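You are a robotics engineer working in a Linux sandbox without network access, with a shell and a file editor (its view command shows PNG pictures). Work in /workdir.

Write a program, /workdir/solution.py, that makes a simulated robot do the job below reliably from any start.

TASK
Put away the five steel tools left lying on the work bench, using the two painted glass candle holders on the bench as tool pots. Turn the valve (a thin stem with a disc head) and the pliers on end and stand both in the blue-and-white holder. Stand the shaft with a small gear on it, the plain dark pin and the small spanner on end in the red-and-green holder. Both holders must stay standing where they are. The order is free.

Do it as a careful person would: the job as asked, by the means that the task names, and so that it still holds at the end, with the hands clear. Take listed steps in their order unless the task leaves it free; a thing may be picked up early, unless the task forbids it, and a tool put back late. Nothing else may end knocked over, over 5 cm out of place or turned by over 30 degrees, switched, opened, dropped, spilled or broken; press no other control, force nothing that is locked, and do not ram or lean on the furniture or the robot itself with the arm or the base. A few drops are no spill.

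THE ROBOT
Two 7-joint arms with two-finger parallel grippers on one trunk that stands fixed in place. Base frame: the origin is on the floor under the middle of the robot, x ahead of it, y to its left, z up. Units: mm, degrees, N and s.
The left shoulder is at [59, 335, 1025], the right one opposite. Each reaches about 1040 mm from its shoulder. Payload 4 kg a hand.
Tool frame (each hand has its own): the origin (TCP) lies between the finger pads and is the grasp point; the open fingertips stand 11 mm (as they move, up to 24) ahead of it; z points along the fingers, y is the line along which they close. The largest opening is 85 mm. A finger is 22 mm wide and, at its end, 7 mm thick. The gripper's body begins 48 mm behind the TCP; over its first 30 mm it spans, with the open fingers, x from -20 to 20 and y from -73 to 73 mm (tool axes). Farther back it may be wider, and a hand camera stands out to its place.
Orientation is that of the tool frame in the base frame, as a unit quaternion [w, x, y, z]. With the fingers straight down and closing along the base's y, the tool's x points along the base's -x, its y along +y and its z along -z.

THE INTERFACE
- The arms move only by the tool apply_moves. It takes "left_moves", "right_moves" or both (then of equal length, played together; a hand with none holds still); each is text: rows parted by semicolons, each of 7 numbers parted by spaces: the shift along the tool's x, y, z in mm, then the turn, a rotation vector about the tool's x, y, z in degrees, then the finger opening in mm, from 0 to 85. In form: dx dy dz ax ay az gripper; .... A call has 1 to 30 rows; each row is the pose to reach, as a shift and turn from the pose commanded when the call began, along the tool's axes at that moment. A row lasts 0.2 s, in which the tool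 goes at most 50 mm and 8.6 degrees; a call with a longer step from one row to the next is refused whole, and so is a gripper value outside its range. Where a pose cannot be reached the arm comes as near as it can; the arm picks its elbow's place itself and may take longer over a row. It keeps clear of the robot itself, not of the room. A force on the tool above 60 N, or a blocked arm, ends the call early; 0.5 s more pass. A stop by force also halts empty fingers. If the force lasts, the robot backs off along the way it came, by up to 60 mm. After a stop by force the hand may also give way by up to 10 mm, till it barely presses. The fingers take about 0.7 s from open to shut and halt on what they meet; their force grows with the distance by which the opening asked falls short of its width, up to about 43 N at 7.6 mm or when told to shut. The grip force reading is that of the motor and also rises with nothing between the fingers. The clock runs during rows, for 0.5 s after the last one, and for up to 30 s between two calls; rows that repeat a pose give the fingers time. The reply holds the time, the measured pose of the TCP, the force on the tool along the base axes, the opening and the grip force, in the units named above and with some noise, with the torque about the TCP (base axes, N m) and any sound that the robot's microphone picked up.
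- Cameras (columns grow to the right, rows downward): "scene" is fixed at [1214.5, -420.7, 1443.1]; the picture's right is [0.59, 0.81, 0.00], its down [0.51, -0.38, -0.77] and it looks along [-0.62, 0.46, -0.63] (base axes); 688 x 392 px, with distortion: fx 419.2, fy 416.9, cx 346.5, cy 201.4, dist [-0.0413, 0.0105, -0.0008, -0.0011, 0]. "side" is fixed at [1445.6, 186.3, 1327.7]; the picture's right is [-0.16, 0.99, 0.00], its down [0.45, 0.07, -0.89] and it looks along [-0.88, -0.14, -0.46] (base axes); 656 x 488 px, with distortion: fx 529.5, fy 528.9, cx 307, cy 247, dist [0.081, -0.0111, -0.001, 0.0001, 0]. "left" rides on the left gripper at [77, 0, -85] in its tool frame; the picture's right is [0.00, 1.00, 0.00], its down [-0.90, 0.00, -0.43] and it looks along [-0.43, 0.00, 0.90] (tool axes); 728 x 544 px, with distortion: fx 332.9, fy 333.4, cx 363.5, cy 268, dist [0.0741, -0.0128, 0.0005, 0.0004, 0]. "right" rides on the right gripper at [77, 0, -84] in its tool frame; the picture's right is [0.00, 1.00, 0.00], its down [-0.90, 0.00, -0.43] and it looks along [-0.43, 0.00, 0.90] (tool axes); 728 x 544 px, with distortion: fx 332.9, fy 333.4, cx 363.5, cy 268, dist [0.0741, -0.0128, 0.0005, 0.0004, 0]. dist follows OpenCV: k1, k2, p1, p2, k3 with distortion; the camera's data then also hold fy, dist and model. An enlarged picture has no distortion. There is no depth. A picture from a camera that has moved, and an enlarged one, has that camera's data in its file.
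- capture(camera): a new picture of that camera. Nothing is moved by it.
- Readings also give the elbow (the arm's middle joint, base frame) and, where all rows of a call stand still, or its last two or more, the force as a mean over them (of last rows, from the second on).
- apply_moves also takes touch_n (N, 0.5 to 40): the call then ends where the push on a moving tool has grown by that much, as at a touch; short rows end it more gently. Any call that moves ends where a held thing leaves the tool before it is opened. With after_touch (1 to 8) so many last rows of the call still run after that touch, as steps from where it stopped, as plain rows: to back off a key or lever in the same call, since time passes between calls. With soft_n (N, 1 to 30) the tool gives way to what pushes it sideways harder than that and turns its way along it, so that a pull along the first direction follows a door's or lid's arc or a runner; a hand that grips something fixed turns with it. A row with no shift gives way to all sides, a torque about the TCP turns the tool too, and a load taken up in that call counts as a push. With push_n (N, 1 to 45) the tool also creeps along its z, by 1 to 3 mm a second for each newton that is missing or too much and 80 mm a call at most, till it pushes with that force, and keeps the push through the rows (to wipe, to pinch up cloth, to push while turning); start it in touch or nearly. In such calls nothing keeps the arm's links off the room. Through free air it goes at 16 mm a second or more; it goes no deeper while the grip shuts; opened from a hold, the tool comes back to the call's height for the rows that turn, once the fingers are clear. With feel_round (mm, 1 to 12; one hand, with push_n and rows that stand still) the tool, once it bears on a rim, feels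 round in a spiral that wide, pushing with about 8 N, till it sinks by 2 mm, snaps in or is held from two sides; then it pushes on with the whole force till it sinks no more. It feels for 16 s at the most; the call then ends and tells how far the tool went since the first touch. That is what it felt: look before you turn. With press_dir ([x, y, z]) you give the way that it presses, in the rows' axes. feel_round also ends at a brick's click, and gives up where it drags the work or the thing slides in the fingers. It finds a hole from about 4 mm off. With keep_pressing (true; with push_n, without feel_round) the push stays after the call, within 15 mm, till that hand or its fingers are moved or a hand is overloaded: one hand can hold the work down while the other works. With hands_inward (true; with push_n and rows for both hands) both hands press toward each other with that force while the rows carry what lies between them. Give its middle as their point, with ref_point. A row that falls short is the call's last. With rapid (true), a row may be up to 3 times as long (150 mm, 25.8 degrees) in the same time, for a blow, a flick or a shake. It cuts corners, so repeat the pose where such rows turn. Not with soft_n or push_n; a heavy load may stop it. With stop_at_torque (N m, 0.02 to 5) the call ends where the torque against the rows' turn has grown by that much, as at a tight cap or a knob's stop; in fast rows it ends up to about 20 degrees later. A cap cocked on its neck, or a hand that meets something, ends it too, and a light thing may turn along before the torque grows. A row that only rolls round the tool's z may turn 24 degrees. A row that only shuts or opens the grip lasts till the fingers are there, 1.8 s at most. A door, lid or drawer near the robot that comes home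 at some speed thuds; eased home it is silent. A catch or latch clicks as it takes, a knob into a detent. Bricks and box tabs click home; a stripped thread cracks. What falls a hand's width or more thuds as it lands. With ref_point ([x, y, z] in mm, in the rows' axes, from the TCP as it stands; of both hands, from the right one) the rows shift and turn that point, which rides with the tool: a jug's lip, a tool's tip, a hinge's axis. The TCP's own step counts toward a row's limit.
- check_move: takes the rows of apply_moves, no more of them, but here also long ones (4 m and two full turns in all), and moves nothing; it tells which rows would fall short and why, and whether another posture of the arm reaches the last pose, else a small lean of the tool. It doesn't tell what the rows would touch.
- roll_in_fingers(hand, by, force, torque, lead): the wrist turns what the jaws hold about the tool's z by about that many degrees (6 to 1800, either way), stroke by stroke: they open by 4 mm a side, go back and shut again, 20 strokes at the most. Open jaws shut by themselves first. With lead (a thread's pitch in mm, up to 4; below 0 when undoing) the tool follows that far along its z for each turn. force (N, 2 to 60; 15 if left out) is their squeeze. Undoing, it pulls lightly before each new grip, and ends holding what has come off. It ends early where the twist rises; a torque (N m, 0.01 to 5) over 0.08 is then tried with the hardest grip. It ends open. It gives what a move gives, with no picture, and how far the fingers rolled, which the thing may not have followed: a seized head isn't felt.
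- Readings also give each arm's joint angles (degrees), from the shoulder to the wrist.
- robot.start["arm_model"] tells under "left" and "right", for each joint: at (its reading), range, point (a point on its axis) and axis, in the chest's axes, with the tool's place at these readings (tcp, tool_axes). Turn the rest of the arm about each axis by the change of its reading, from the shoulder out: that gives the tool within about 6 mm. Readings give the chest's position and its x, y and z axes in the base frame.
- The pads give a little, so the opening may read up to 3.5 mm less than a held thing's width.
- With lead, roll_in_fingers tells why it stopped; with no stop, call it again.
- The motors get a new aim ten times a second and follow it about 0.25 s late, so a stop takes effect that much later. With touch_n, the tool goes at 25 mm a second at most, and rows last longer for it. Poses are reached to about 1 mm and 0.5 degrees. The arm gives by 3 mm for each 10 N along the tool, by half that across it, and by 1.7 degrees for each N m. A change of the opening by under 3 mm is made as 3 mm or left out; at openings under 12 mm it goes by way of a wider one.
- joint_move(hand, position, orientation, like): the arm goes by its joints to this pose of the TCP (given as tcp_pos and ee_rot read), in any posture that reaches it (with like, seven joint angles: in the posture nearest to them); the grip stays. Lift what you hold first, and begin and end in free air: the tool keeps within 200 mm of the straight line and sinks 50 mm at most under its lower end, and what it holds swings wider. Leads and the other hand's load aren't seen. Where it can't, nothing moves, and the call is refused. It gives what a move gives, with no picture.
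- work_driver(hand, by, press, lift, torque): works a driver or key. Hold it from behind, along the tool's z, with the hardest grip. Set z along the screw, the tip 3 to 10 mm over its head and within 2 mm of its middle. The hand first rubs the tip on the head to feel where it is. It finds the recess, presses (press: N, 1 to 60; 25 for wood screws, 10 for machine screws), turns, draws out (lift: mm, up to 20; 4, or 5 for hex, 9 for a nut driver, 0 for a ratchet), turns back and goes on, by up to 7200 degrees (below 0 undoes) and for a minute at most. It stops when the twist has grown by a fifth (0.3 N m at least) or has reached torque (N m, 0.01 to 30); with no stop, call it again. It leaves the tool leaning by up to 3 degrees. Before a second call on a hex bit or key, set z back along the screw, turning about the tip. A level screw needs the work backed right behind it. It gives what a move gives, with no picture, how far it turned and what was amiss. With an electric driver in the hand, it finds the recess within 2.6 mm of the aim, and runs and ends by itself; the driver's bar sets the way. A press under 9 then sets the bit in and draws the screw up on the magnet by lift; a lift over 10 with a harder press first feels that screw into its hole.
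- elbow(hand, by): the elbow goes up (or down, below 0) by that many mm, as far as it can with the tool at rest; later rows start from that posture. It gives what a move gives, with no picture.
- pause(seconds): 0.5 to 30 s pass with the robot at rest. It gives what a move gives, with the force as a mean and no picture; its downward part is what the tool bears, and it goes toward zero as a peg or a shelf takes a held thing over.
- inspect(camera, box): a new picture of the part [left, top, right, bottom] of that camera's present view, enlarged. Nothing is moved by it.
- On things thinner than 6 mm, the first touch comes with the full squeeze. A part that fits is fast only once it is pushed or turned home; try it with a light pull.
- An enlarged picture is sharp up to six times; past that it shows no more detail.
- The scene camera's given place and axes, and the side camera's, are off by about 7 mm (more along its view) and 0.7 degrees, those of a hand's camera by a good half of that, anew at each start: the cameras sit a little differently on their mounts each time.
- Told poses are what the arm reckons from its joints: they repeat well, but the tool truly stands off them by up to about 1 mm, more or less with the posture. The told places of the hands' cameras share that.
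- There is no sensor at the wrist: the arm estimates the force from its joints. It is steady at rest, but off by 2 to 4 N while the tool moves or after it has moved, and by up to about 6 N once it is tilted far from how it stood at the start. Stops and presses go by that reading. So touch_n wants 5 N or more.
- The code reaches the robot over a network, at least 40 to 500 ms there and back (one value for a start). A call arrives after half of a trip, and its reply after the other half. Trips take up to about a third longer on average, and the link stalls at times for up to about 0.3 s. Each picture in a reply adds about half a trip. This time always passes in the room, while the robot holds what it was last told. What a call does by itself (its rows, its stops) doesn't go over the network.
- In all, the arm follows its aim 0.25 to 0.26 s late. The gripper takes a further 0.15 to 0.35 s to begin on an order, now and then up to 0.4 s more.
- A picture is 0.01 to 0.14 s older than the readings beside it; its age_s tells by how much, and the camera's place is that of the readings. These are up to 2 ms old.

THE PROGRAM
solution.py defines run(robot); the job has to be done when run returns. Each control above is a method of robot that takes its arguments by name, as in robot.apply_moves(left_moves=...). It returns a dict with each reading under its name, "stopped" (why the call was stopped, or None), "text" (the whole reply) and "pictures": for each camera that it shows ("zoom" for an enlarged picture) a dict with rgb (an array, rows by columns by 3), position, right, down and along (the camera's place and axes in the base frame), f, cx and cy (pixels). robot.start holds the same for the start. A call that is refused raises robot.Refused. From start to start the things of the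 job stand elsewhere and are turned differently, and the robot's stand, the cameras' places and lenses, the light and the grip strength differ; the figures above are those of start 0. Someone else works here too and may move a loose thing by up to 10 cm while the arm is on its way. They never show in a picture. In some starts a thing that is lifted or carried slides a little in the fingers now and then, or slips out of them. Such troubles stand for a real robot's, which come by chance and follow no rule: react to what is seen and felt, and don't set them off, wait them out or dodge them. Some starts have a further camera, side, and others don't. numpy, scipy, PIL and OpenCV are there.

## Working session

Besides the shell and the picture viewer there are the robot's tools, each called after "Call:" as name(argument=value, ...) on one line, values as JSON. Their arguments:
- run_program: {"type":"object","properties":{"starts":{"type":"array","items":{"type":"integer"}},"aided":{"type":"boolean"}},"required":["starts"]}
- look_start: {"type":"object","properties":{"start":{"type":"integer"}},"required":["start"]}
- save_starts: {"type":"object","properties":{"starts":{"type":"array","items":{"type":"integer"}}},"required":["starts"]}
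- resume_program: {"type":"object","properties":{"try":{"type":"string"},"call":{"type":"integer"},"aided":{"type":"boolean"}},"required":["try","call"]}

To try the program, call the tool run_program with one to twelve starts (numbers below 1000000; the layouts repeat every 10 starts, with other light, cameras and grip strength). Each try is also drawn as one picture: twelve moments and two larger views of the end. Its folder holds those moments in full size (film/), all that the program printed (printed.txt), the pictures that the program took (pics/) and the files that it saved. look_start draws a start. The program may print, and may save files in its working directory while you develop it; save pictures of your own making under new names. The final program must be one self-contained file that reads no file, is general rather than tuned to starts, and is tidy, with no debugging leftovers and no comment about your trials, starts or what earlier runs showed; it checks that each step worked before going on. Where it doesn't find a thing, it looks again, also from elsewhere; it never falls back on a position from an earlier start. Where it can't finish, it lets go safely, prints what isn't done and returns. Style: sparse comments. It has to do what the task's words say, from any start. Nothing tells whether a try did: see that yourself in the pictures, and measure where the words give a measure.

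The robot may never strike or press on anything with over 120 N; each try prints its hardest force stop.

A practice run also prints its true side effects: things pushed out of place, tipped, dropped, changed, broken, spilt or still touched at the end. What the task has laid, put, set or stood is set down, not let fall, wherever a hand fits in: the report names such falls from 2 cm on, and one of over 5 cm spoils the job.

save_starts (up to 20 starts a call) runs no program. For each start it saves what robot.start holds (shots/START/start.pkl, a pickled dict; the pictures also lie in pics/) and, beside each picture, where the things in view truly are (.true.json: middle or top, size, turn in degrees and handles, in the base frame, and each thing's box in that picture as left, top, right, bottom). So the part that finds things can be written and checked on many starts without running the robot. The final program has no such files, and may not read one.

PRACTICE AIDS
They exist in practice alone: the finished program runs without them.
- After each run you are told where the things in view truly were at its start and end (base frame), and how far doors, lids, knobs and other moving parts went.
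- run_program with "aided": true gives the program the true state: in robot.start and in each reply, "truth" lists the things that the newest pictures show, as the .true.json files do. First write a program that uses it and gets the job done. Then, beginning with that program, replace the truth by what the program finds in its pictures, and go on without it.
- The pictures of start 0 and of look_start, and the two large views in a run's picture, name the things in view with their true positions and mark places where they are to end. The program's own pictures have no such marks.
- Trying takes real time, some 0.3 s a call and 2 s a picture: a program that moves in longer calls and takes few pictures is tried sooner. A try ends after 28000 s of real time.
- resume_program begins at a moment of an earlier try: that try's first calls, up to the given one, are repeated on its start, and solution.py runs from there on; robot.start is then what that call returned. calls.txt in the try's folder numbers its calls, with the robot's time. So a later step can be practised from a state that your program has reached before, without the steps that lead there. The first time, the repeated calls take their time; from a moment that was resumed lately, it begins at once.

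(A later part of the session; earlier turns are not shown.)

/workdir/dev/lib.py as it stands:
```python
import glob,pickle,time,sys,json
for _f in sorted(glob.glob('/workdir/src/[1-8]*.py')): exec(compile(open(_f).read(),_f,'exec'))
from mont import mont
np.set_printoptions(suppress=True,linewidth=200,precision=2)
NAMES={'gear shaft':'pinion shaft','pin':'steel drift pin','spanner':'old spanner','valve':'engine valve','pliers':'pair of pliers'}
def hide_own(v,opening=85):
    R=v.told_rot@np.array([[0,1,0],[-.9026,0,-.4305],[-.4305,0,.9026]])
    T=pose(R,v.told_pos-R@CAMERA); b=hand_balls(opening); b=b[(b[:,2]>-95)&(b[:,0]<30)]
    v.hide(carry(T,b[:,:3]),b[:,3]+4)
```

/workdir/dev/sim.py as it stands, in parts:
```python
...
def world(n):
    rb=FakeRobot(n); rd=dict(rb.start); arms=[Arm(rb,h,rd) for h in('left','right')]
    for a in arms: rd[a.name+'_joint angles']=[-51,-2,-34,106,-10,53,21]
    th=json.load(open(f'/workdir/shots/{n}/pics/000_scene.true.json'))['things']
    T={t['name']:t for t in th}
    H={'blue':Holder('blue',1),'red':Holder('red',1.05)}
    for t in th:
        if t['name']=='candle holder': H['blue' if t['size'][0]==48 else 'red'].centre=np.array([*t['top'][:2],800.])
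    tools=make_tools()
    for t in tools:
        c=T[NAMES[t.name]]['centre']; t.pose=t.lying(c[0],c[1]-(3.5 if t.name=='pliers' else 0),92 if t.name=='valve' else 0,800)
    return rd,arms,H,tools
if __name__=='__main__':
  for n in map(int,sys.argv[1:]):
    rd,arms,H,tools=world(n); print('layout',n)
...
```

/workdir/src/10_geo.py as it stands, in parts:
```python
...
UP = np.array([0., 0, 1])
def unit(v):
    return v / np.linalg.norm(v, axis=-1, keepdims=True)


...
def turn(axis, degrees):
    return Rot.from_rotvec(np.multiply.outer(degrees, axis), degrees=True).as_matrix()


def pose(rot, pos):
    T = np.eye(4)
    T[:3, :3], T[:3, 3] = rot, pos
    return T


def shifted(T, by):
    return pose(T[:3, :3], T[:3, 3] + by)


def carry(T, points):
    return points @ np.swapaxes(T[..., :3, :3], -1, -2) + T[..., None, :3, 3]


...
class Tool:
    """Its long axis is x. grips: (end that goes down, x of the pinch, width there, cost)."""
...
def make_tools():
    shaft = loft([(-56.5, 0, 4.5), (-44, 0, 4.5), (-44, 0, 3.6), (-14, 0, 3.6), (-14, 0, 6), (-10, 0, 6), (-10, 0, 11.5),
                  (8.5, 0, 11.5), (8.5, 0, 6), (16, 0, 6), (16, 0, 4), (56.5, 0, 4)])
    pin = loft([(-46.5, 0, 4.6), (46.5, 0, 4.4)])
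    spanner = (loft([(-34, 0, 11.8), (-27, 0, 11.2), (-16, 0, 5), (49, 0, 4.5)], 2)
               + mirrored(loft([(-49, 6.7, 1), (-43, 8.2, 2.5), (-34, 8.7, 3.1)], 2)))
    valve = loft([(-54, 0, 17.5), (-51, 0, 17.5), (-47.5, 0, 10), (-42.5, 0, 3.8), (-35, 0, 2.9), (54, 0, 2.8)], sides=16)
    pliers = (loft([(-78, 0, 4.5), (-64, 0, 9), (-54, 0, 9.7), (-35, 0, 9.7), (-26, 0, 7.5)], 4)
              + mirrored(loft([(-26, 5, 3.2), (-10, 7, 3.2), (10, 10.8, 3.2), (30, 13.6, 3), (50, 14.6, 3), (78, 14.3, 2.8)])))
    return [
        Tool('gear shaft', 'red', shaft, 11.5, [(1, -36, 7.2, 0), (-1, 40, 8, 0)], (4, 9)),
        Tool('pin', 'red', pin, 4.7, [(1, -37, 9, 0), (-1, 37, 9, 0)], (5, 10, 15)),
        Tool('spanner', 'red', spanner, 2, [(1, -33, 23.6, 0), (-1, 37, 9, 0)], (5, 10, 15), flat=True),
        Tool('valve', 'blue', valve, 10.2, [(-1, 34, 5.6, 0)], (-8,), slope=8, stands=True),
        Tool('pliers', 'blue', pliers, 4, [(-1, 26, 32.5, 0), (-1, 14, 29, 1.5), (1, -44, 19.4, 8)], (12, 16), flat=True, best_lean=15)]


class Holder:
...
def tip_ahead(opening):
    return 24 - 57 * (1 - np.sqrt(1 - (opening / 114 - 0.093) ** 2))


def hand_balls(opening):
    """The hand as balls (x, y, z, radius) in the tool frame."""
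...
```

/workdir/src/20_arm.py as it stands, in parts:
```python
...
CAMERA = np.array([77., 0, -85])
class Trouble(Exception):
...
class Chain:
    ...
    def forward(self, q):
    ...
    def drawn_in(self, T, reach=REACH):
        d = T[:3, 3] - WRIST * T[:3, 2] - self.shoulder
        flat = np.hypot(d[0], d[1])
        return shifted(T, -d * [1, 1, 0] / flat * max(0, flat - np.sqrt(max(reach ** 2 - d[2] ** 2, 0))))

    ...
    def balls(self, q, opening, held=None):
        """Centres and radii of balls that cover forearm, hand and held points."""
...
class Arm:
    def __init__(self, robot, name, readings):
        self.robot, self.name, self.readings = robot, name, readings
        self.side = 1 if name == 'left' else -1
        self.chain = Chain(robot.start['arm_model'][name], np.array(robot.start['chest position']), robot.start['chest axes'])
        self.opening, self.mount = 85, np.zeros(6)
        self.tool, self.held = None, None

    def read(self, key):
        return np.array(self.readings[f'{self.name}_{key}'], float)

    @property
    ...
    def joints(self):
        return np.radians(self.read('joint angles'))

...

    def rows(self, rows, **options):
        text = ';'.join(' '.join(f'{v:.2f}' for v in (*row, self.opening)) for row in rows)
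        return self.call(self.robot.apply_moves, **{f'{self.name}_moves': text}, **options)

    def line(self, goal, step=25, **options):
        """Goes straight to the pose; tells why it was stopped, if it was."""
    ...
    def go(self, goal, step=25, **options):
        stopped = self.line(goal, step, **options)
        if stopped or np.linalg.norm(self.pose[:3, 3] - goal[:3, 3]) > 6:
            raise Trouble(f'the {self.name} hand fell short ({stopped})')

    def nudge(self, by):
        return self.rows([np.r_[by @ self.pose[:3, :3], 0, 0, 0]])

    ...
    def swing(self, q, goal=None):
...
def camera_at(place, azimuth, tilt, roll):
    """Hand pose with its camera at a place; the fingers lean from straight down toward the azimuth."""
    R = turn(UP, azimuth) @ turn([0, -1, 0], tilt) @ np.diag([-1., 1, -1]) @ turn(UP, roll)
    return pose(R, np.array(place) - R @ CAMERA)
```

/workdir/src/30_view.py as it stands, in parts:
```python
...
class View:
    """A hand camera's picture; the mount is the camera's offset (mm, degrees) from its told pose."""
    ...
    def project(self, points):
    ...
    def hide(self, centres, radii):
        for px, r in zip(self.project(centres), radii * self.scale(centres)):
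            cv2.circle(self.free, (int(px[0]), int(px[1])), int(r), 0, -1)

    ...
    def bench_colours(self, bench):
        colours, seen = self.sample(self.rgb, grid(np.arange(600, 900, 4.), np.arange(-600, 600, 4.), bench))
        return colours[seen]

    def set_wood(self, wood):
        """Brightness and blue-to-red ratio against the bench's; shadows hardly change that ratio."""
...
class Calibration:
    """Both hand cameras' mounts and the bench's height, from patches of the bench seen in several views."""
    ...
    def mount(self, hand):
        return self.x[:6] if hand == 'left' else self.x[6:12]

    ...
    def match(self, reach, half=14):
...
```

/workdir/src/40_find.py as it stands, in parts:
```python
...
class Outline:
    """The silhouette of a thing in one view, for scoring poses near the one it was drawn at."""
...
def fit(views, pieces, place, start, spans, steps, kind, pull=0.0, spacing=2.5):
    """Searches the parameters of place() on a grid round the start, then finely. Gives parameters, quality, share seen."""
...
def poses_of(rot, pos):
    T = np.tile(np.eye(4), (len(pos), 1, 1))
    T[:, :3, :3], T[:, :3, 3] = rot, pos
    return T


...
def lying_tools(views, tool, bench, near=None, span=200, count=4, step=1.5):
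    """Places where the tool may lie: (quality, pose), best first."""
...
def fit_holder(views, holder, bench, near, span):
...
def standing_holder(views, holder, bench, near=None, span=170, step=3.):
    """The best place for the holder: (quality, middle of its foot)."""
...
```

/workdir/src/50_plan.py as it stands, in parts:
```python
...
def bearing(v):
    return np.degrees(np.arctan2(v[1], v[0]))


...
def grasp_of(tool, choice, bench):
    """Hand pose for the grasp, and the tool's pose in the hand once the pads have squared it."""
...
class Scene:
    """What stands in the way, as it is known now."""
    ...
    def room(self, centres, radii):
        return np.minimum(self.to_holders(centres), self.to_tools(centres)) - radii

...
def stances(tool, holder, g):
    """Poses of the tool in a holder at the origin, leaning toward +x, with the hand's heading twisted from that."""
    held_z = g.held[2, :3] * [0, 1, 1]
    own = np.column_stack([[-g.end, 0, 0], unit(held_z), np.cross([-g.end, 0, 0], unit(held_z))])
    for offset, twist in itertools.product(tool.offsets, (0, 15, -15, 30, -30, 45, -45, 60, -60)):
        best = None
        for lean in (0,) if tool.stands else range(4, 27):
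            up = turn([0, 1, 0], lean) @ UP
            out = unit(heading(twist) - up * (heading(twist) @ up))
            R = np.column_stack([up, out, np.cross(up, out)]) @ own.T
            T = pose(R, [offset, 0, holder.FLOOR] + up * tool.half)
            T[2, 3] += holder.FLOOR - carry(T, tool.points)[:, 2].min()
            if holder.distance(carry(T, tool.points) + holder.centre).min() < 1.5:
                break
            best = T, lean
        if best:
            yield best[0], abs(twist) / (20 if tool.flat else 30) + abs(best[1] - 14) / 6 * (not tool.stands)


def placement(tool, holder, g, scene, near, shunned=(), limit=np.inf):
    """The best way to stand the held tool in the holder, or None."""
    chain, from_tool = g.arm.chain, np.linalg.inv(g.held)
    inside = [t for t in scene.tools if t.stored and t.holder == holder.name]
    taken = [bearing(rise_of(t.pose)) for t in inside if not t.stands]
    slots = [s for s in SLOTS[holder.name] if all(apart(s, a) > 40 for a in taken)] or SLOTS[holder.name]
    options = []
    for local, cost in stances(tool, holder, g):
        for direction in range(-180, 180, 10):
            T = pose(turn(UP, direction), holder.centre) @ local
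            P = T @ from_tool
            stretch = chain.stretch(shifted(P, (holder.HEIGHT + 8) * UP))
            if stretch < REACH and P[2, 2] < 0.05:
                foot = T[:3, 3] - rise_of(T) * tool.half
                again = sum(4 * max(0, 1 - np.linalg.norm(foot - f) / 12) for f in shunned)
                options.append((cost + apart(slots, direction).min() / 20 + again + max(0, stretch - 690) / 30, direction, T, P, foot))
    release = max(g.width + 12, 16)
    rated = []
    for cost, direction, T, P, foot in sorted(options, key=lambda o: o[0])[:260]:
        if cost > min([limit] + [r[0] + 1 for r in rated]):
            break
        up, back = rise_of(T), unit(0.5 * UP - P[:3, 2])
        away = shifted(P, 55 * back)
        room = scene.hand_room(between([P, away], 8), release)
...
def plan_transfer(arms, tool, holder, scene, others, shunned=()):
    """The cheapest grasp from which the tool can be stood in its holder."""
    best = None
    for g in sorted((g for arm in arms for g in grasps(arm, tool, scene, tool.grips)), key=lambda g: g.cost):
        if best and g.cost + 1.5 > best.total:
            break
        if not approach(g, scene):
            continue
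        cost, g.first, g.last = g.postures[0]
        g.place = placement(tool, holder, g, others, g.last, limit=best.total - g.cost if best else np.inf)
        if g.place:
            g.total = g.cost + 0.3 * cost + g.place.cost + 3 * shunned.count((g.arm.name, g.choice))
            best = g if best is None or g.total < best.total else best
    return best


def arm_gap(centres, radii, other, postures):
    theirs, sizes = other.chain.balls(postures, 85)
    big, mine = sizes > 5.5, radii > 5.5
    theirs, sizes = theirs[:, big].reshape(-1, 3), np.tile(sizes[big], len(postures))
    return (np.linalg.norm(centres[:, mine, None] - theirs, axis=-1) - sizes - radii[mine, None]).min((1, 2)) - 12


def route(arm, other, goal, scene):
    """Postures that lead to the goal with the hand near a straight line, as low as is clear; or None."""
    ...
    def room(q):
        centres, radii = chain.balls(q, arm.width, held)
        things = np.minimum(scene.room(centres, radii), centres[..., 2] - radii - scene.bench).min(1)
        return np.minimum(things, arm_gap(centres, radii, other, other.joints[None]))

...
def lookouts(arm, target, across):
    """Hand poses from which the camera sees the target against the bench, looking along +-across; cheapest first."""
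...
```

```bash
cd /workdir && df -h . | tail -1 && ls -la runs/005_start0 runs/005_start0/pics | head -50 && cat runs/005_start0/calls.txt | head -8 && python3 - <<'E'
s=open('src/50_plan.py').read()
s=s.replace("""    best = None
    for g in sorted((g for arm in arms""","""    best, places = None, {}
    for g in sorted((g for arm in arms""")
s=s.replace("""        g.place = placement(tool, holder, g, others, g.last, limit=best.total - g.cost if best else np.inf)
""","""        hold = g.arm, g.choice[:5]
        if hold not in places:
            places[hold] = placement(tool, holder, g, others, g.last, limit=best.total - g.cost if best else np.inf)
        g.place = places[hold]
""")
open('src/50_plan.py','w').write(s)
s=open('dev/sim.py').read()
s=s.replace("for n in map(int,sys.argv[1:]):","for n in map(int,sys.argv[2:]):").replace("    for t in tools:\n        t0","    for t in [tools[int(i)] for i in sys.argv[1]]:\n        t0")
open('dev/sim.py','w').write(s)
E
(python3 dev/sim.py 120 0 1 2 7 > /tmp/a.txt &  python3 dev/sim.py 210 0 1 2 7 > /tmp/b.txt; wait; cat /tmp/a.txt /tmp/b.txt)
```

```text
/dev/vda        252G  1.8G   80G   3% /
runs/005_start0:
total 10684
drwxr-xr-x  4 agent agent    4096 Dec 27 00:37 .
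drwxr-xr-x 17 agent agent    4096 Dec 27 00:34 ..
-rw-r--r--  1 agent agent     325 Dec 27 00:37 cal.pkl
-rw-r--r--  1 agent agent     345 Jan  1  1970 calls.txt
drwxr-xr-x  2 agent agent    4096 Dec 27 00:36 film
-rw-r--r--  1 agent agent 1380815 Jan  1  1970 film.png
drwxr-xr-x  2 agent agent    4096 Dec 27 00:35 pics
-rw-r--r--  1 agent agent     529 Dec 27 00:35 printed.txt
-rw-r--r--  1 agent agent   13932 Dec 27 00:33 solution.py
-rw-r--r--  1 agent agent 9510029 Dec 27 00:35 survey.pkl

runs/005_start0/pics:
total 6664
drwxr-xr-x 2 agent agent   4096 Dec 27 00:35 .
drwxr-xr-x 4 agent agent   4096 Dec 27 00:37 ..
-rw-r--r-- 1 agent agent    273 Jan  1  1970 000_left.json
-rw-r--r-- 1 agent agent 567933 Jan  1  1970 000_left.png
-rw-r--r-- 1 agent agent    269 Jan  1  1970 000_right.json
-rw-r--r-- 1 agent agent 560501 Jan  1  1970 000_right.png
-rw-r--r-- 1 agent agent    273 Jan  1  1970 000_scene.json
-rw-r--r-- 1 agent agent 394347 Jan  1  1970 000_scene.png
-rw-r--r-- 1 agent agent    274 Jan  1  1970 000_side.json
-rw-r--r-- 1 agent agent 463689 Jan  1  1970 000_side.png
-rw-r--r-- 1 agent agent    274 Jan  1  1970 003_left.json
-rw-r--r-- 1 agent agent 624396 Jan  1  1970 003_left.png
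-rw-r--r-- 1 agent agent    275 Jan  1  1970 006_left.json
-rw-r--r-- 1 agent agent 619821 Jan  1  1970 006_left.png
-rw-r--r-- 1 agent agent    268 Jan  1  1970 009_left.json
-rw-r--r-- 1 agent agent 560875 Jan  1  1970 009_left.png
-rw-r--r-- 1 agent agent    273 Jan  1  1970 012_right.json
-rw-r--r-- 1 agent agent 612805 Jan  1  1970 012_right.png
-rw-r--r-- 1 agent agent    275 Jan  1  1970 015_right.json
-rw-r--r-- 1 agent agent 588633 Jan  1  1970 015_right.png
-rw-r--r-- 1 agent agent    275 Jan  1  1970 018_right.json
-rw-r--r-- 1 agent agent 555888 Jan  1  1970 018_right.png
-rw-r--r-- 1 agent agent    277 Jan  1  1970 020_left.json
-rw-r--r-- 1 agent agent 598755 Jan  1  1970 020_left.png
-rw-r--r-- 1 agent agent    278 Jan  1  1970 024_right.json
-rw-r--r-- 1 agent agent 596969 Jan  1  1970 024_right.png
1 15.6 s joint_move
2 15.8 s capture
3 29.5 s joint_move
4 29.6 s capture
5 36.2 s joint_move
6 36.4 s capture
7 52.1 s joint_move
8 52.2 s capture
layout 0
   pin right (1, -37, 9, 35, 1, 0, 0) c 0.0 1.4 lean 15 dir 10 hand az 10 pitch 50 [10.  2.  7.] dq 209.0 0.5s
   spanner right (-1, 37, 9, -7, -1, 0, 0) c 5.0 3.9 lean 11 dir 90 hand az 75 pitch 4 [ 0. 15.  7.] dq 141.0 11.9s
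   gear shaft left (1, -36, 7.2, 25, 1, 0, 0) c 0.8 3.8 lean 10 dir -70 hand az -37 pitch 34 [ 3. -8.  7.] dq 149.0 2.8s
layout 1
   pin right (1, -37, 9, 35, 1, 0, 0) c 0.0 1.4 lean 15 dir 10 hand az 10 pitch 50 [10.  2.  7.] dq 216.0 0.5s
   spanner right (-1, 37, 9, 0, 1, 0, 0) c 3.7 5.2 lean 11 dir 80 hand az 64 pitch 11 [ 3. 15.  7.] dq 149.0 14.3s
   gear shaft right (1, -36, 7.2, 45, 1, 0, 0) c 1.3 3.9 lean 10 dir -70 hand az -33 pitch 53 [ 3. -8.  7.] dq 180.0 4.6s
layout 2
   pin right (1, -37, 9, 35, 1, 0, 0) c 0.0 1.2 lean 15 dir -60 hand az -60 pitch 50 [ 5. -9.  7.] dq 150.0 0.9s
   spanner right (1, -33, 23.6, 35, 1, 0, 0) c 0.0 3.6 lean 15 dir 80 hand az 80 pitch 50 [ 2. 10.  7.] dq 110.0 3.7s
   gear shaft right (1, -36, 7.2, 35, 1, 0, 0) c 0.0 4.0 lean 10 dir 10 hand az 10 pitch 45 [9. 2. 7.] dq 174.0 6.8s
layout 7
   pin right (1, -37, 9, 35, 1, 0, 0) c 0.0 1.2 lean 15 dir -60 hand az -60 pitch 50 [ 5. -9.  7.] dq 142.0 0.9s
   spanner right (1, -33, 23.6, 35, 1, 0, 0) c 0.0 3.8 lean 15 dir 80 hand az 80 pitch 50 [ 2. 10.  7.] dq 112.0 3.4s
   gear shaft right (1, -36, 7.2, 35, 1, 0, 0) c 0.0 4.0 lean 10 dir 10 hand az 10 pitch 45 [9. 2. 7.] dq 179.0 6.5s
layout 0
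   spanner right (1, -33, 23.6, 45, 1, 0, 0) c 0.8 1.4 lean 15 dir 20 hand az 20 pitch 60 [9. 3. 7.] dq 85.0 1.4s
   pin right (1, -37, 9, 35, 1, 0, 0) c 0.0 4.8 lean 11 dir -60 hand az -42 pitch 46 [  8. -13.   7.] dq 150.0 3.7s
   gear shaft right (1, -36, 7.2, 45, 1, 14, 0) c 4.8 4.3 lean 10 dir 110 hand az 40 pitch 49 [-3.  8.  7.] dq 77.0 8.3s
layout 1
   spanner right (1, -33, 23.6, 45, 1, 0, 0) c 0.8 1.4 lean 15 dir 10 hand az 10 pitch 60 [10.  2.  7.] dq 88.0 1.2s
   pin right (1, -37, 9, 35, 1, 0, 0) c 0.0 4.6 lean 11 dir -60 hand az -42 pitch 46 [  8. -13.   7.] dq 144.0 3.1s
   gear shaft right (1, -36, 7.2, 45, 1, 0, 0) c 1.3 3.8 lean 10 dir 100 hand az 30 pitch 49 [-2.  9.  7.] dq 74.0 3.4s
layout 2
   spanner right (1, -33, 23.6, 45, 1, 0, 0) c 0.8 1.4 lean 15 dir 10 hand az 10 pitch 60 [10.  2.  7.] dq 103.0 3.7s
   pin right (1, -37, 9, 35, 1, 0, 0) c 0.0 1.6 lean 10 dir -70 hand az -70 pitch 45 [  5. -14.   7.] dq 144.0 0.6s
   gear shaft right (1, -36, 7.2, 35, 1, 0, 0) c 0.0 2.8 lean 11 dir 100 hand az 82 pitch 46 [-2.  9.  7.] dq 86.0 2.8s
layout 7
   spanner right (1, -33, 23.6, 45, 1, 0, 0) c 0.8 1.4 lean 15 dir 10 hand az 10 pitch 60 [10.  2.  7.] dq 114.0 3.0s
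   pin right (1, -37, 9, 35, 1, 0, 0) c 0.0 1.5 lean 10 dir -70 hand az -70 pitch 45 [  5. -14.   7.] dq 135.0 0.6s
   gear shaft right (1, -36, 7.2, 35, 1, 0, 0) c 0.0 3.0 lean 10 dir 100 hand az 65 pitch 43 [-2.  9.  7.] dq 93.0 3.1s
```

```bash
cd /workdir && python3 - <<'E'
s=open('src/20_arm.py').read()
s=s.replace("""        self.tool, self.held = None, None

    def read""","""        self.tool, self.held = None, None
        self.first = robot.start['pictures'][name]
        self.camera = np.linalg.inv(self.pose) @ pose(np.column_stack([self.first[k] for k in ('right', 'down', 'along')]), self.first['position'])

    def read""")
s=s.replace("""    def rows(self, rows, **options):""","""    def picture(self, target=None, radius=0):
        \"\"\"The hand camera's picture, or its enlarged part round a target.\"\"\"
        if target is None:
            return self.robot.capture(camera=self.name)['pictures'][self.name]
        c = carry(np.linalg.inv(self.pose @ self.camera), target[None])[0]
        size, scale = np.array(self.first['rgb'].shape[1::-1]), self.first['f'] / max(c[2], 50)
        half = size * np.clip(radius * scale / size[1], 0.1, 0.5)
        middle = np.clip(c[:2] * scale + [self.first['cx'], self.first['cy']], half, size - half)
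        return self.robot.inspect(camera=self.name, box=[int(v) for v in (*(middle - half), *(middle + half))])['pictures']['zoom']

    def rows(self, rows, **options):""")
open('src/20_arm.py','w').write(s)

s=open('src/50_plan.py').read()
s=s.replace("def placement(tool, holder, g, scene, near, shunned=(), limit=np.inf):","def placement(tool, holder, g, scene, near, shunned=(), limit=np.inf, like=None):")
s=s.replace("""                options.append((cost +""","""                again += 0 if like is None else np.abs(P[:3, :3] - like[:3, :3]).max() * 3
                options.append((cost +""")
open('src/50_plan.py','w').write(s)

s=open('src/40_find.py').read()
s+='''

def fit_held(views, tool, hand, held, pinch, spans=(12, 12, 12)):
    """Fits a slide along the pads and a pivot between them: (quality, the tool's pose in the hand)."""
    def in_hand(x):
        R = turn([0, 1, 0], x[:, 2])
        return poses_of(R, pinch - R @ pinch + x[:, :1] * held[:3, 0] + x[:, 1:2] * np.cross(held[:3, 0], [0, 1, 0]) + x[:, 3:] * [0, 1, 0]) @ held

    x, quality, seen = fit(views, tool.pieces, lambda x: hand @ in_hand(x), np.zeros(4), (*spans, 0), [2, 2, 2, 0.5], 'steel', pull=0.002)
    log('held', x, round(quality, 2), round(seen, 2))  #D
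    return quality * min(1, seen * len(views) / 0.4), in_hand(x[None])[0]
'''
open('src/40_find.py','w').write(s)
E
cat > src/60_job.py <<'E'
import numpy as np

# Camera place, azimuth, tilt and roll for the left hand; mirrored for the right.
OWN_SIDE = [((440, 340, 1150), -5, 18, 0), ((690, 270, 1160), -20, 14, -90), ((560, 300, 1200), 0, 26, 180)]
MIDDLE = ((660, 70, 1160), -25, 22, 180)
PARKED = ((500, 400, 1200), 0, 25, 180)


def station(arm, place, azimuth, tilt, roll):
    return camera_at(np.multiply(place, [1, arm.side, 1]), azimuth * arm.side, tilt, roll * arm.side)


class Job:
    def __init__(self, robot):
        readings = dict(robot.start)
        self.arms = [Arm(robot, name, readings) for name in ('left', 'right')]
        self.holders = {'red': Holder('red', 1.05), 'blue': Holder('blue', 1)}
        self.tools = make_tools()
        self.calibration, self.felt, self.wood = None, False, {}

    @property
    def bench(self):
        return self.calibration.x[12]

    def other(self, arm):
        return self.arms[arm is self.arms[0]]

    def scene(self, without=None):
        return Scene(self.bench, self.holders.values(), [t for t in self.tools if t is not without])

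    def look(self, arm, target=None, radius=0):
        view = View(arm.picture(target, radius), arm.name, arm.mount)
        fingers = hand_balls(arm.width)
        fingers = fingers[(fingers[:, 2] > -95) & (fingers[:, 0] < 30)]
        view.hide(carry(arm.pose, fingers[:, :3]), fingers[:, 3] + 3)
        other = self.other(arm)
        centres, radii = other.chain.balls(other.joints[None], other.width)
        centres = carry(other.pose @ np.linalg.inv(other.chain.forward(other.joints[None])[0][0]), centres[0])
        ahead = (centres - view.pos) @ view.rot[:, 2] > 60
        view.hide(centres[ahead], radii[ahead] + 3)
        if self.wood:
            view.set_wood(self.wood[arm.name])
        keep(view)  #D
        return view

    def travel(self, arm, goal, postures=None):
        if postures is None:
            postures = arm.chain.postures([goal], arm.joints)
        for _, q, _ in postures[:3]:
            way = route(arm, self.other(arm), q, self.scene()) if self.calibration else [q]
            if way is not None:
                log('travel', arm.name, len(way), np.degrees(q).round(), goal[:3, 3].round())  #D
                for step in way[:-1]:
                    arm.swing(step)
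                return arm.swing(q, goal)
        raise Trouble(f'no clear way for the {arm.name} arm')

    def park(self, arm):
        goal = station(arm, *PARKED)
        if np.abs(arm.pose - goal).max() > 3:
            self.travel(arm, goal)

    def survey(self):
        views = []
        for arm in self.arms:
            for place in OWN_SIDE:
                self.travel(arm, station(arm, *place))
                views.append(self.look(arm))
        for arm in self.arms:
            self.travel(arm, station(arm, *MIDDLE))
            views.append(self.look(arm))
            self.park(arm)
        self.calibration = Calibration(views)
        for arm in self.arms:
            arm.mount = self.calibration.mount(arm.name)
            self.wood[arm.name] = np.median(np.vstack([v.bench_colours(self.bench) for v in views if v.hand == arm.name]), 0)
        for view in views:
            view.set_wood(self.wood[view.hand])
        log('bench', self.bench, self.calibration.x)  #D
        for holder in self.holders.values():
            quality, centre = standing_holder(views, holder, self.bench)
            holder.centre = centre if quality > 0.28 else None
            log(holder.name, round(quality, 2), centre, off(holder, centre))  #D
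        self.spot(views, self.tools)

    def spot(self, views, tools, near=None, span=0):
        """Finds lying tools; no two things share a place."""
        found = [(quality, tool, T) for tool in tools for quality, T in lying_tools(views, tool, self.bench, near, span)]
        for tool in tools:
            tool.pose = None
        for quality, tool, T in sorted(found, key=lambda f: -f[0]):
            points = carry(T, tool.points)
            if tool.pose is None and quality > 0.38 and np.mean(self.scene().room(points, 0) < 4) < 0.2:
                tool.pose = T
                log('spot', tool.name, round(quality, 2), T[:3, 3], round(bearing(T[:, 0]), 1), off(tool, T))  #D

    def feel_bench(self, arm, g):
        """Lowers the fingertips onto the bench and off it again; gives the height at which they touched."""
        tips = np.array([[x, y, tip_ahead(arm.width)] for x in (-11, 11) for y in (-arm.width / 2 - 7, arm.width / 2 + 7)])
        touched = arm.line(shifted(g.pose, -10 * UP), step=1, touch_n=7)
        height = carry(arm.pose, tips)[:, 2].min()
        log('touch', round(height, 2), touched, arm.read('contact_force'))  #D
        arm.nudge(3 * UP)
        if not touched or height > self.bench + (2.5 if self.felt else 8):
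            raise Trouble('the fingers did not come down on the bench')
        if not self.felt:
            before, self.felt = self.bench, True
            self.calibration.fit(felt_height=height - 0.3)
            for a in self.arms:
                a.mount = self.calibration.mount(a.name)
            for holder in self.scene().holders:
                holder.centre[2] += self.bench - before
            for tool in self.scene().tools:
                tool.pose[2, 3] += self.bench - before
        return height

    def aim(self, tool, g, span):
        """Looks at the tool from where the hand is, and gives the same grasp at the place seen."""
        before = tool.pose
        self.spot([self.look(g.arm)], [tool], before[:3, 3], span)
        if tool.pose is None or np.linalg.norm(carry(tool.pose, tool.points) - carry(before, tool.points), axis=1).max() > 9:
            raise Trouble(f'the {tool.name} is not where it was')
        fresh = grasp_of(tool, g.choice, self.bench)
        g.pose, g.held = fresh.pose, fresh.held

    def pick(self, tool, g):
        arm = g.arm
        self.park(self.other(arm))
        arm.opening = 85
        self.travel(arm, g.look, g.postures)
        self.aim(tool, g, 120)
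        arm.fingers(g.opening)
        arm.go(shifted(g.pose, 12 * UP), touch_n=12)
        height = self.feel_bench(arm, g)
        self.aim(tool, g, 90)
        lift = (height - self.bench) * UP
        arm.go(shifted(g.pose, lift))
        arm.fingers(0)
        log('grip', arm.width, g.width, arm.read('finger_force'), arm.read('contact_force'), arm.pose[:3, 3] - g.pose[:3, 3])  #D
        if not g.width - 4 < arm.width < g.width + 4:
            raise Trouble(f'the fingers missed the {tool.name}')
        arm.tool, arm.held, tool.pose = tool, g.held, None
        arm.go(arm.chain.drawn_in(shifted(g.pose, 60 * UP)), step=15)

    def post(self, observer, arm, p, target):
        """Brings the free hand to where it sees across the other's pads."""
        busy = np.vstack([arm.joints, p.postures[0][1], p.postures[0][2]])
        options = []
        for cost, T in lookouts(observer, target, unit(p.pose[:3, 1] * [1, 1, 0]))[:60]:
            for strain, q, _ in observer.chain.postures([T], observer.joints)[:1]:
                centres, radii = observer.chain.balls(q[None], 85)
                if arm_gap(centres, radii, arm, busy)[0] > 45 and self.scene().room(centres, radii).min() > 50:
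                    options.append((cost + 0.25 * strain, T, q))
            if len(options) > 7:
                break
        for cost, T, q in sorted(options, key=lambda o: o[0]):
            if route(observer, arm, q, self.scene()) is not None:
                log('post', round(cost, 1), (target - carry(T, CAMERA[None])[0]).round(), p.pose[:3, 1])  #D
                return self.travel(observer, T, [(0, q, q)])

    def measure(self, g, holder):
        """Updates the holder's place and the way the tool sits in the fingers; gives how far its foot is off."""
        arm, tool = g.arm, g.arm.tool
        views = [self.look(arm), self.look(self.other(arm), (arm.pose[:3, 3] + holder.centre + 20 * UP) / 2, 150)]
        quality, centre = fit_holder(views, holder, self.bench, holder.centre, 12)
        log('holder', round(quality, 2), centre - holder.centre, off(holder, centre))  #D
        if quality > 0.25:
            holder.centre = centre
        quality, held = fit_held(views, tool, arm.pose, g.held, g.pinch)
        log('in hand', off(tool, arm.pose @ g.held), off(tool, arm.pose @ held))  #D
        draw(views, [(tool.pieces, arm.pose @ held), (holder.pieces, pose(np.eye(3), holder.centre))])  #D
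        before = g.held
        if quality > 0.35:
            arm.held = g.held = held
        return np.linalg.norm(carry(g.held, tool.points) - carry(before, tool.points), axis=1).max()

    def stand(self, tool, g):
        arm, holder, p, shunned = g.arm, self.holders[tool.holder], g.place, []
        self.travel(arm, p.stage, p.postures)
        self.post(self.other(arm), arm, p, holder.centre + 110 * UP)
        for _ in range(4):
            self.measure(g, holder)
            p = placement(tool, holder, g, self.scene(), arm.joints, shunned, like=p.pose)
            if p is None:
                break
            log('place', round(p.cost, 1), 'lean', np.degrees(np.arccos(p.up[2])).round(), 'dir', bearing(p.up).round(), p.foot - holder.centre)  #D
            if np.abs(p.postures[0][1] - arm.joints).max() > 0.5:
                self.travel(arm, p.stage, p.postures)
            arm.go(p.way[0], touch_n=12)
            stopped = arm.line(p.way[1], step=5, touch_n=8) or arm.line(p.way[2], step=2, touch_n=8)
            stopped = stopped or arm.line(shifted(p.pose, -10 * p.up), step=1, touch_n=6)
            height = arm.pose[2, 3] - p.pose[2, 3]
            log('floor', round(height, 1), stopped, arm.read('contact_force'), arm.width)  #D
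            self.look(self.other(arm), holder.centre + 70 * UP, 100)  #D
            log('down', off(tool, p.tool_pose))  #D
            if stopped and height < 12:
                arm.nudge(0.5 * UP)
                arm.fingers(p.release)
                arm.tool, tool.pose, tool.stored = None, p.tool_pose, True
                arm.go(p.away, step=8)
                arm.go(arm.chain.drawn_in(shifted(p.away, 50 * UP)))
                arm.fingers(85)
                views = [self.look(arm), self.look(self.other(arm), holder.centre + 70 * UP, 100)]
                draw(views, [(t.pieces, t.pose) for t in self.tools if t.stored and t.holder == tool.holder])  #D
                log('stood', [(t.name, off(t, t.pose)) for t in self.tools if t.stored and t.holder == tool.holder], off(holder, holder.centre))  #D
                return
            shunned.append(p.foot)
            arm.go(p.way[0], step=8)
            arm.go(p.stage)
        raise Trouble(f'the {tool.name} did not go into its holder')

    def put_away(self, tool):
        g = plan_transfer(self.arms, tool, self.holders[tool.holder], self.scene(), self.scene(tool))
        if g is None:
            raise Trouble(f'no way to take the {tool.name}')
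        log('PLAN', tool.name, g.arm.name, g.choice, round(g.cost, 1), round(g.place.cost, 1))  #D
        self.pick(tool, g)
        self.stand(tool, g)


def run(robot):
    job = Job(robot)
    job.survey()
    for tool in job.tools:
        job.put_away(tool)
    for arm in job.arms:
        job.park(arm)
E
cat > dev/rec.py <<'E'
# dev only: logging and recording
import pickle as _pk, time as _tm, traceback as _tb, os as _os
np.set_printoptions(suppress=True, precision=1, linewidth=220)
_NAMES={'gear shaft':'pinion shaft','pin':'steel drift pin','spanner':'old spanner','valve':'engine valve','pliers':'pair of pliers'}
class _S: calls=[]; truth=None; t=0; f=None; n=0; out='.'; t0=_tm.time()
def log(*a):
    if _S.f is None: _S.f=open(_S.out+'/log.txt','w')
    a=[round(float(x),2) if isinstance(x,(float,np.floating)) else x for x in a]
    print('%d %.0f|'%(len(_S.calls),_S.t),*a,file=_S.f,flush=True)
def keep(view): view.call=len(_S.calls)
def off(thing,T):
    if not _S.truth or T is None: return ''
    if isinstance(thing,Holder):
        c=[t for t in _S.truth if t['name']=='candle holder' and (t['size'][0]==48)==(thing.name=='blue')]
        return 'err%s'%(T[:2]-c[0]['top'][:2]) if c else 'unseen'
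    c=[t for t in _S.truth if t['name']==_NAMES[thing.name]]
    if not c: return 'unseen'
    return 'err%s tilt %s/%.0f'%(T[:3,3]-c[0]['centre'],c[0].get('tilt'),np.degrees(np.arcsin(abs(T[2,0]))))
def draw(views,things):
    ims=[]
    for v in views:
        im=np.where(v.free[...,None]>0,v.rgb[...,::-1],v.rgb[...,::-1]//4*3+np.uint8([0,0,50])).astype(np.uint8).copy()
        for pieces,T in things:
            o=Outline(v,pieces,T)
            for p in v.project(carry(T,o.points)): cv2.circle(im,(int(round(p[0])),int(round(p[1]))),1,(0,255,0),-1)
        ims.append(cv2.resize(im,(728,544)))
    cv2.imwrite(_S.out+'/d%03d.jpg'%len(_S.calls),np.hstack(ims))
class _Rec:
    def __init__(s,r): s._r=r; s.start=r.start; s.Refused=r.Refused; _S.truth=r.start.get('truth')
    def __getattr__(s,name):
        f=getattr(s._r,name)
        def call(**k):
            try: r=f(**k)
            except s.Refused as e:
                _S.calls.append((name,k,str(e))); log('REFUSED',name,str(e)[:200]); raise
            _S.calls.append((name,k,dict(r)))
            _S.t=r.get('time_s',_S.t)
            if r.get('pictures') and 'truth' in r: _S.truth=r['truth']
            if r.get('stopped') and not k.get('touch_n'): log('STOP',name,r['stopped'])
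            for l in r.get('text','').split('\n'):
                if 'sound' in l.lower() or 'heard' in l.lower(): log('SOUND',l)
            return r
        return call
_run=run
def run(robot):
    try: _run(_Rec(robot))
    except Exception:
        log(_tb.format_exc()); print(_tb.format_exc()[-400:])
    finally:
        log('END real %.0f cpu %.0f'%(_tm.time()-_S.t0,_tm.process_time()))
        if _S.out=='.': _pk.dump((dict(robot.start),_S.calls),open('calls.pkl','wb'))
E
cat > dev/build.py <<'E'
import glob,re,sys
dev='final' not in sys.argv
imports,body=set(),[]
for f in sorted(glob.glob('/workdir/src/[0-8]*.py')):
    lines=[]
    for l in open(f).read().split('\n'):
        if re.match(r'(import|from) \S+',l): imports.add(l)
        elif dev or not l.endswith('#D'): lines.append(l)
    body.append('\n'.join(lines).strip('\n'))
std=[l for l in imports if l.split()[1] in('itertools','types','copy')]
key=lambda l:(l.startswith('from'),l.split()[1])
head='"""Stands five steel tools on end in two candle holders."""\n'+'\n'.join(sorted(std,key=key))+'\n\n'+'\n'.join(sorted(imports-set(std),key=key))+'\n\n'
text=head+'\n\n\n'.join(body)+'\n'
if dev: text+='\n\n'+open('/workdir/dev/rec.py').read()
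for a in sys.argv[1:]:
    if a.endswith('.py'): text+='\n\n'+open(a).read()
open('/workdir/solution.py','w').write(text); compile(text,'solution.py','exec'); print(len(text.split('\n')),'lines')
E
python3 - <<'E'
s=open('/workdir/src/10_geo.py').read()
a=s.index("        Tool('gear shaft'"); b=s.index("        Tool('pin'"); c=s.index("        Tool('spanner'"); d=s.index("        Tool('valve'")
s=s[:a]+s[c:d]+s[b:c]+s[a:b]+s[d:]
open('/workdir/src/10_geo.py','w').write(s)
E
python3 dev/build.py
```

```text
1151 lines
```

Call:
run_program(starts=[0,3], aided=true)

```text
start 0: the program ran to its end; ended at 82 s after 30 calls; force stops 0; side effects: none; picture: runs/006_start0/film.png
truly, at the start (base frame, mm): engine valve middle [822.0, 153.0, 810.0], turned 32.0 degrees; candle holder top [706.0, 33.0, 806.0], turned 123.0 degrees; pinion shaft middle [714.0, 300.0, 812.0], turned -90.0 degrees; candle holder top [834.0, -175.0, 806.0], turned -142.0 degrees; steel drift pin middle [783.0, -300.0, 805.0], turned -90.0 degrees; old spanner middle [721.0, -200.0, 802.0], turned -90.0 degrees; pair of pliers middle [752.0, 423.0, 804.0], turned -90.0 degrees; painted candle holder middle [706.0, 33.0, 837.0], turned -175.0 degrees; pliers handle middle [738.0, 415.0, 805.0], turned to -0.0 degrees (shut 0.0, open 28.0)
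truly, at the end (base frame, mm): engine valve middle [822.0, 153.0, 810.0], turned 32.0 degrees; candle holder top [706.0, 33.0, 806.0], turned 123.0 degrees; pinion shaft middle [714.0, 300.0, 812.0], turned -90.0 degrees; candle holder top [834.0, -175.0, 806.0], turned -142.0 degrees; steel drift pin middle [783.0, -300.0, 805.0], turned -90.0 degrees; old spanner middle [707.0, -182.0, 802.0], turned 101.0 degrees; pair of pliers middle [752.0, 423.0, 804.0], turned -90.0 degrees; painted candle holder middle [834.0, -175.0, 837.0], turned -73.0 degrees; painted candle holder middle [706.0, 33.0, 837.0], turned -175.0 degrees; leather strap middle [915.0, -350.0, 802.0], turned -92.0 degrees; corded bracelet middle [950.0, -140.0, 808.0], turned -90.0 degrees; pliers handle middle [738.0, 415.0, 805.0], turned to -0.0 degrees (shut 0.0, open 28.0); leather strap middle [970.0, -330.0, 802.0], turned -90.0 degrees; strap drawer middle [807.0, 0.0, 669.0], slid to 0.0 (shut 0.0, open 320.0); leather key fob middle [950.0, 40.0, 803.0], turned -90.0 degrees
truly, parts that move: pliers handle turns from 0 (shut) to 28 (open) degrees: -0 at the start, -0 to -0 on the way, -0 at the end; brown fob key ring turns from -120 (shut) to 120 (open) degrees: -0.1 at the start, -0.1 to -0.1 on the way, -0.1 at the end; brown fob rivet slides from 0 (shut) to 3 (open) mm: 0 at the start, 0 to 0 on the way, 0 at the end; tag drawer slides from 0 (shut) to 320 (open) mm: 0 at the start, 0 to 0 on the way, 0 at the end; burnisher switch turns from 0 (shut) to 60 (open) degrees: 0 at the start, 0 to 0 on the way, 0 at the end; press lever turns from 0 (shut) to 63 (open) degrees: -0 at the start, -0 to -0 on the way, -0 at the end; strap drawer slides from 0 (shut) to 320 (open)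 mm: 0 at the start, 0 to 0 on the way, 0 at the end; tool drawer slides from 0 (shut) to 320 (open) mm: 0 at the start, 0 to 0 on the way, 0 at the end
arm, p.stage, p.postures)
    ~~~~~~~~~~~^^^^^^^^^^^^^^^^^^^^^^^^^^
  File "solution.py", line 924, in travel
    arm.swing(step)
    ~~~~~~~~~^^^^^^
  File "solution.py", line 314, in swing
    raise Trouble(f'the {self.name} arm was stopped ({stopped})')
<run_path>.Trouble: the right arm was stopped (stopped (right hand): the held thing left the tool; the commanded pose is now the measured one)

start 3: the program ran to its end; ended at 80 s after 26 calls; force stops 0; side effects: none; picture: runs/006_start3/film.png
truly, at the start (base frame, mm): engine valve middle [772.0, 154.0, 810.0], turned 32.0 degrees; candle holder top [642.0, 28.0, 806.0], turned -87.0 degrees; pinion shaft middle [664.0, 300.0, 812.0], turned -90.0 degrees; candle holder top [794.0, -161.0, 806.0], turned 53.0 degrees; steel drift pin middle [733.0, -300.0, 805.0], turned -90.0 degrees; old spanner middle [671.0, -200.0, 802.0], turned -90.0 degrees; pair of pliers middle [702.0, 423.0, 804.0], turned -90.0 degrees; painted candle holder middle [642.0, 28.0, 837.0], turned -25.0 degrees; pliers handle middle [688.0, 415.0, 805.0], turned to -0.0 degrees (shut 0.0, open 28.0); painted candle holder middle [794.0, -161.0, 837.0], turned 122.0 degrees; corded bracelet middle [900.0, -140.0, 808.0], turned -90.0 degrees; leather strap middle [865.0, -350.0, 802.0], turned -92.0 degrees
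truly, at the end (base frame, mm): engine valve middle [772.0, 154.0, 810.0], turned 32.0 degrees; candle holder top [642.0, 28.0, 806.0], turned -87.0 degrees; pinion shaft middle [664.0, 300.0, 812.0], turned -90.0 degrees; candle holder top [794.0, -161.0, 806.0], turned 53.0 degrees; steel drift pin middle [733.0, -300.0, 805.0], turned -90.0 degrees; old spanner middle [692.0, -114.0, 802.0], turned -103.0 degrees; pair of pliers middle [702.0, 423.0, 804.0], turned -90.0 degrees; painted candle holder middle [794.0, -161.0, 837.0], turned 122.0 degrees; painted candle holder middle [642.0, 28.0, 837.0], turned -25.0 degrees; corded bracelet middle [900.0, -140.0, 808.0], turned -90.0 degrees; leather strap middle [865.0, -350.0, 802.0], turned -92.0 degrees; strap drawer middle [757.0, 0.0, 669.0], slid to 0.0 (shut 0.0, open 320.0); leather strap middle [920.0, -330.0, 802.0], turned -90.0 degrees; pliers handle middle [688.0, 415.0, 805.0], turned to -0.0 degrees (shut 0.0, open 28.0); leather key fob middle [900.0, 40.0, 803.0], turned -90.0 degrees; brown fob rivet middle [900.0, 55.0, 810.0], slid to 0.0 (shut 0.0, open 3.0)
truly, parts that move: pliers handle turns from 0 (shut) to 28 (open) degrees: -0 at the start, -0 to -0 on the way, -0 at the end; brown fob key ring turns from -120 (shut) to 120 (open) degrees: -0.1 at the start, -0.1 to -0.1 on the way, -0.1 at the end; burnisher switch turns from 0 (shut) to 60 (open) degrees: 0 at the start, 0 to 0 on the way, 0 at the end; press lever turns from 0 (shut) to 63 (open) degrees: -0 at the start, -0 to -0 on the way, -0 at the end; strap drawer slides from 0 (shut) to 320 (open) mm: 0 at the start, 0 to 0 on the way, 0 at the end; teal fob key ring turns from -120 (shut) to 120 (open) degrees: -0.1 at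 the start, -0.1 to -0.1 on the way, -0.1 at the end; brown fob rivet slides from 0 (shut) to 3 (open) mm: 0 at the start, 0 to 0 on the way, 0 at the end; tool drawer slides from 0 (shut) to 320 (open) mm: 0 at the start, 0 to 0 on the way, 0 at the end
", line 1095, in run
    job.put_away(tool)
    ~~~~~~~~~~~~^^^^^^
  File "solution.py", line 1087, in put_away
    self.pick(tool, g)
    ~~~~~~~~~^^^^^^^^^
  File "solution.py", line 1005, in pick
    self.aim(tool, g, 90)
    ~~~~~~~~^^^^^^^^^^^^^
  File "solution.py", line 992, in aim
    raise Trouble(f'the {tool.name} is not where it was')
<run_path>.Trouble: the spanner is not where it was
```

```bash
cd /workdir && cat runs/006_start0/log.txt | head -40; cat runs/006_start3/log.txt | head -30; ls runs/006_start0 runs/006_start0/pics runs/006_start3/pics
```

```text
0 0| travel left 1 [-46.  19. -61.  88.  20.  65. 168.] [ 539.  331. 1093.]
2 2| travel left 1 [-12.  48. -35.  34.  22.  88. 103.] [ 736.  335. 1078.]
4 7| travel left 1 [-26.   6. -34.  99.   8.  50. -11.] [ 528.  300. 1090.]
6 13| travel right 1 [-46.  19. -61.  88.  20.  65. 168.] [ 539. -331. 1093.]
8 16| travel right 1 [-12.  48. -35.  34.  22.  88. 103.] [ 736. -335. 1078.]
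10 20| travel right 1 [-26.   6. -34.  99.   8.  50. -11.] [ 528. -300. 1090.]
12 27| travel left 1 [  3.  31. -34.  73.  22.  59. -13.] [ 624.   87. 1052.]
14 30| travel left 1 [-51.  -2. -34. 106. -10.  53.  21.] [ 466.  400. 1090.]
15 33| travel right 1 [  3.  31. -34.  73.  22.  59. -13.] [ 624.  -87. 1052.]
17 35| travel right 1 [-51.  -2. -34. 106. -10.  53.  21.] [ 466. -400. 1090.]
18 38| bench 802.64 [ -1.6   1.1 -11.7  -0.4   0.1   0.    3.5   2.7  -7.9   0.2   0.1   0.3 802.6]
18 38| red 0.66 [ 832.5 -174.7  802.6] err[-1.5  0.3]
18 38| blue 0.58 [705.4  33.  802.6] err[-0.6  0. ]
18 38| spot pliers 0.72 [751.9 419.4 806.6] -0.1 err[-0.1 -3.6  2.6] tilt 89/0
18 38| spot spanner 0.7 [ 720.5 -199.2  804.6] -0.0 err[-0.5  0.8  2.6] tilt 90/0
18 38| spot pin 0.67 [ 783.2 -299.5  807.3] -0.4 err[0.2 0.5 2.3] tilt 90/0
18 38| spot valve 0.56 [820.8 153.7 812.8] 91.8 err[-1.2  0.7  2.8] tilt 82/8
18 38| spot gear shaft 0.47 [711.7 299.1 814.1] -0.2 err[-2.3 -0.9  2.1] tilt 90/0
18 38| PLAN spanner right (1, -33, 23.6, 45, 1, 0, 0) 0.8 1.4
18 38| travel right 2 [ -5.  33. -35. 115. -73. -32.  65.] [ 640. -199.  927.]
21 61| spot spanner 0.91 [ 719.3 -198.9  804.6] 0.1 err[-1.7  1.1  2.6] tilt 90/0
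24 73| touch 800.52 stopped in row 22 (right hand): the force on the tool changed by as much as was asked; the commanded pose now lies on the row's line, as far along as the tool got [ 0.3 -1.   0.5]
26 74| spot spanner 0.85 [ 721.8 -199.   802.2] -0.1 err[0.8 1.  0.2] tilt 90/0
28 77| grip 24.1 23.6 42.3 [ 0.7 -0.3 -1.7] [-0.5 -0.1 -0. ]
29 79| travel right 3 [  -5.   49.  -37.   55. -150.  -54.   -5.] [ 799. -180. 1006.]
30 82| STOP joint_move stopped (right hand): the held thing left the tool; the commanded pose is now the measured one
30 82| Traceback (most recent call last):
  File "solution.py", line 1145, in run
    try: _run(_Rec(robot))
         ~~~~^^^^^^^^^^^^^
  File "solution.py", line 1095, in run
    job.put_away(tool)
    ~~~~~~~~~~~~^^^^^^
  File "solution.py", line 1088, in put_away
    self.stand(tool, g)
    ~~~~~~~~~~^^^^^^^^^
  File "solution.py", line 1049, in stand
    self.travel(arm, p.stage, p.postures)
    ~~~~~~~~~~~^^^^^^^^^^^^^^^^^^^^^^^^^^
  File "solution.py", line 924, in travel
0 0| travel left 1 [-46.  19. -61.  88.  20.  65. 168.] [ 539.  331. 1093.]
2 2| travel left 1 [-12.  48. -35.  34.  22.  88. 103.] [ 736.  335. 1078.]
4 6| travel left 1 [-26.   6. -34.  99.   8.  50. -11.] [ 528.  300. 1090.]
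6 14| travel right 1 [-46.  19. -61.  88.  20.  65. 168.] [ 539. -331. 1093.]
8 17| travel right 1 [-12.  48. -35.  34.  22.  88. 103.] [ 736. -335. 1078.]
10 22| travel right 1 [-26.   6. -34.  99.   8.  50. -11.] [ 528. -300. 1090.]
12 29| travel left 1 [  3.  31. -34.  73.  22.  59. -13.] [ 624.   87. 1052.]
14 32| travel left 1 [-51.  -2. -34. 106. -10.  53.  21.] [ 466.  400. 1090.]
15 36| travel right 1 [  3.  31. -34.  73.  22.  59. -13.] [ 624.  -87. 1052.]
17 39| travel right 1 [-51.  -2. -34. 106. -10.  53.  21.] [ 466. -400. 1090.]
18 43| bench 801.19 [  1.5  -0.5  -4.8   0.3   0.1   0.2   1.9   2.9  -4.8   0.2  -0.2  -0.2 801.2]
18 43| red 0.62 [ 792.5 -163.3  801.2] err[-1.5 -2.3]
18 43| blue 0.56 [640.9  26.7 801.2] err[-1.1 -1.3]
18 43| spot pliers 0.74 [702.7 418.8 805.2] -0.2 err[ 0.7 -4.2  1.2] tilt 89/0
18 43| spot spanner 0.71 [ 670.  -201.4  803.2] -0.1 err[-1.  -1.4  1.2] tilt 90/0
18 43| spot pin 0.61 [ 733.1 -302.   805.9] -0.6 err[ 0.1 -2.   0.9] tilt 90/0
18 43| spot valve 0.55 [771.3 152.2 811.4] 91.8 err[-0.7 -1.8  1.4] tilt 82/8
18 43| spot gear shaft 0.52 [662.2 298.5 812.7] -0.1 err[-1.8 -1.5  0.7] tilt 90/0
18 43| PLAN spanner right (1, -33, 23.6, 45, 1, 0, 0) 0.8 1.4
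18 43| travel right 2 [ -3.  28. -34. 123. -68. -33.  56.] [ 589. -201.  925.]
21 66| spot spanner 0.94 [ 668.  -199.3  803.2] -0.1 err[-3.   0.7  1.2] tilt 90/0
24 78| touch 799.95 stopped in row 21 (right hand): the force on the tool changed by as much as was asked; the commanded pose now lies on the row's line, as far along as the tool got [-1.  -0.8 -1.5]
26 79| spot spanner 0.77 [ 688.7 -113.2  801.6] -13.1 err[-3.3  0.8 -0.4] tilt 90/0
26 79| Traceback (most recent call last):
  File "solution.py", line 1145, in run
    try: _run(_Rec(robot))
         ~~~~^^^^^^^^^^^^^
  File "solution.py", line 1095, in run
    job.put_away(tool)
    ~~~~~~~~~~~~^^^^^^
runs/006_start0:
calls.pkl
calls.txt
film
film.png
log.txt
pics
printed.txt
solution.py

runs/006_start0/pics:
000_left.json
000_left.png
000_right.json
000_right.png
000_scene.json
000_scene.png
000_side.json
000_side.png
002_left.json
002_left.png
005_left.json
005_left.png
008_left.json
008_left.png
010_right.json
010_right.png
013_right.json
013_right.png
016_right.json
016_right.png
018_left.json
018_left.png
022_right.json
022_right.png
028_right.json
028_right.png
035_right.json
035_right.png

runs/006_start3/pics:
000_left.json
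000_left.png
000_right.json
000_right.png
000_scene.json
000_scene.png
000_side.json
000_side.png
002_left.json
002_left.png
005_left.json
005_left.png
008_left.json
008_left.png
010_right.json
010_right.png
013_right.json
013_right.png
016_right.json
016_right.png
018_left.json
018_left.png
022_right.json
022_right.png
028_right.json
028_right.png
035_right.json
035_right.png
```

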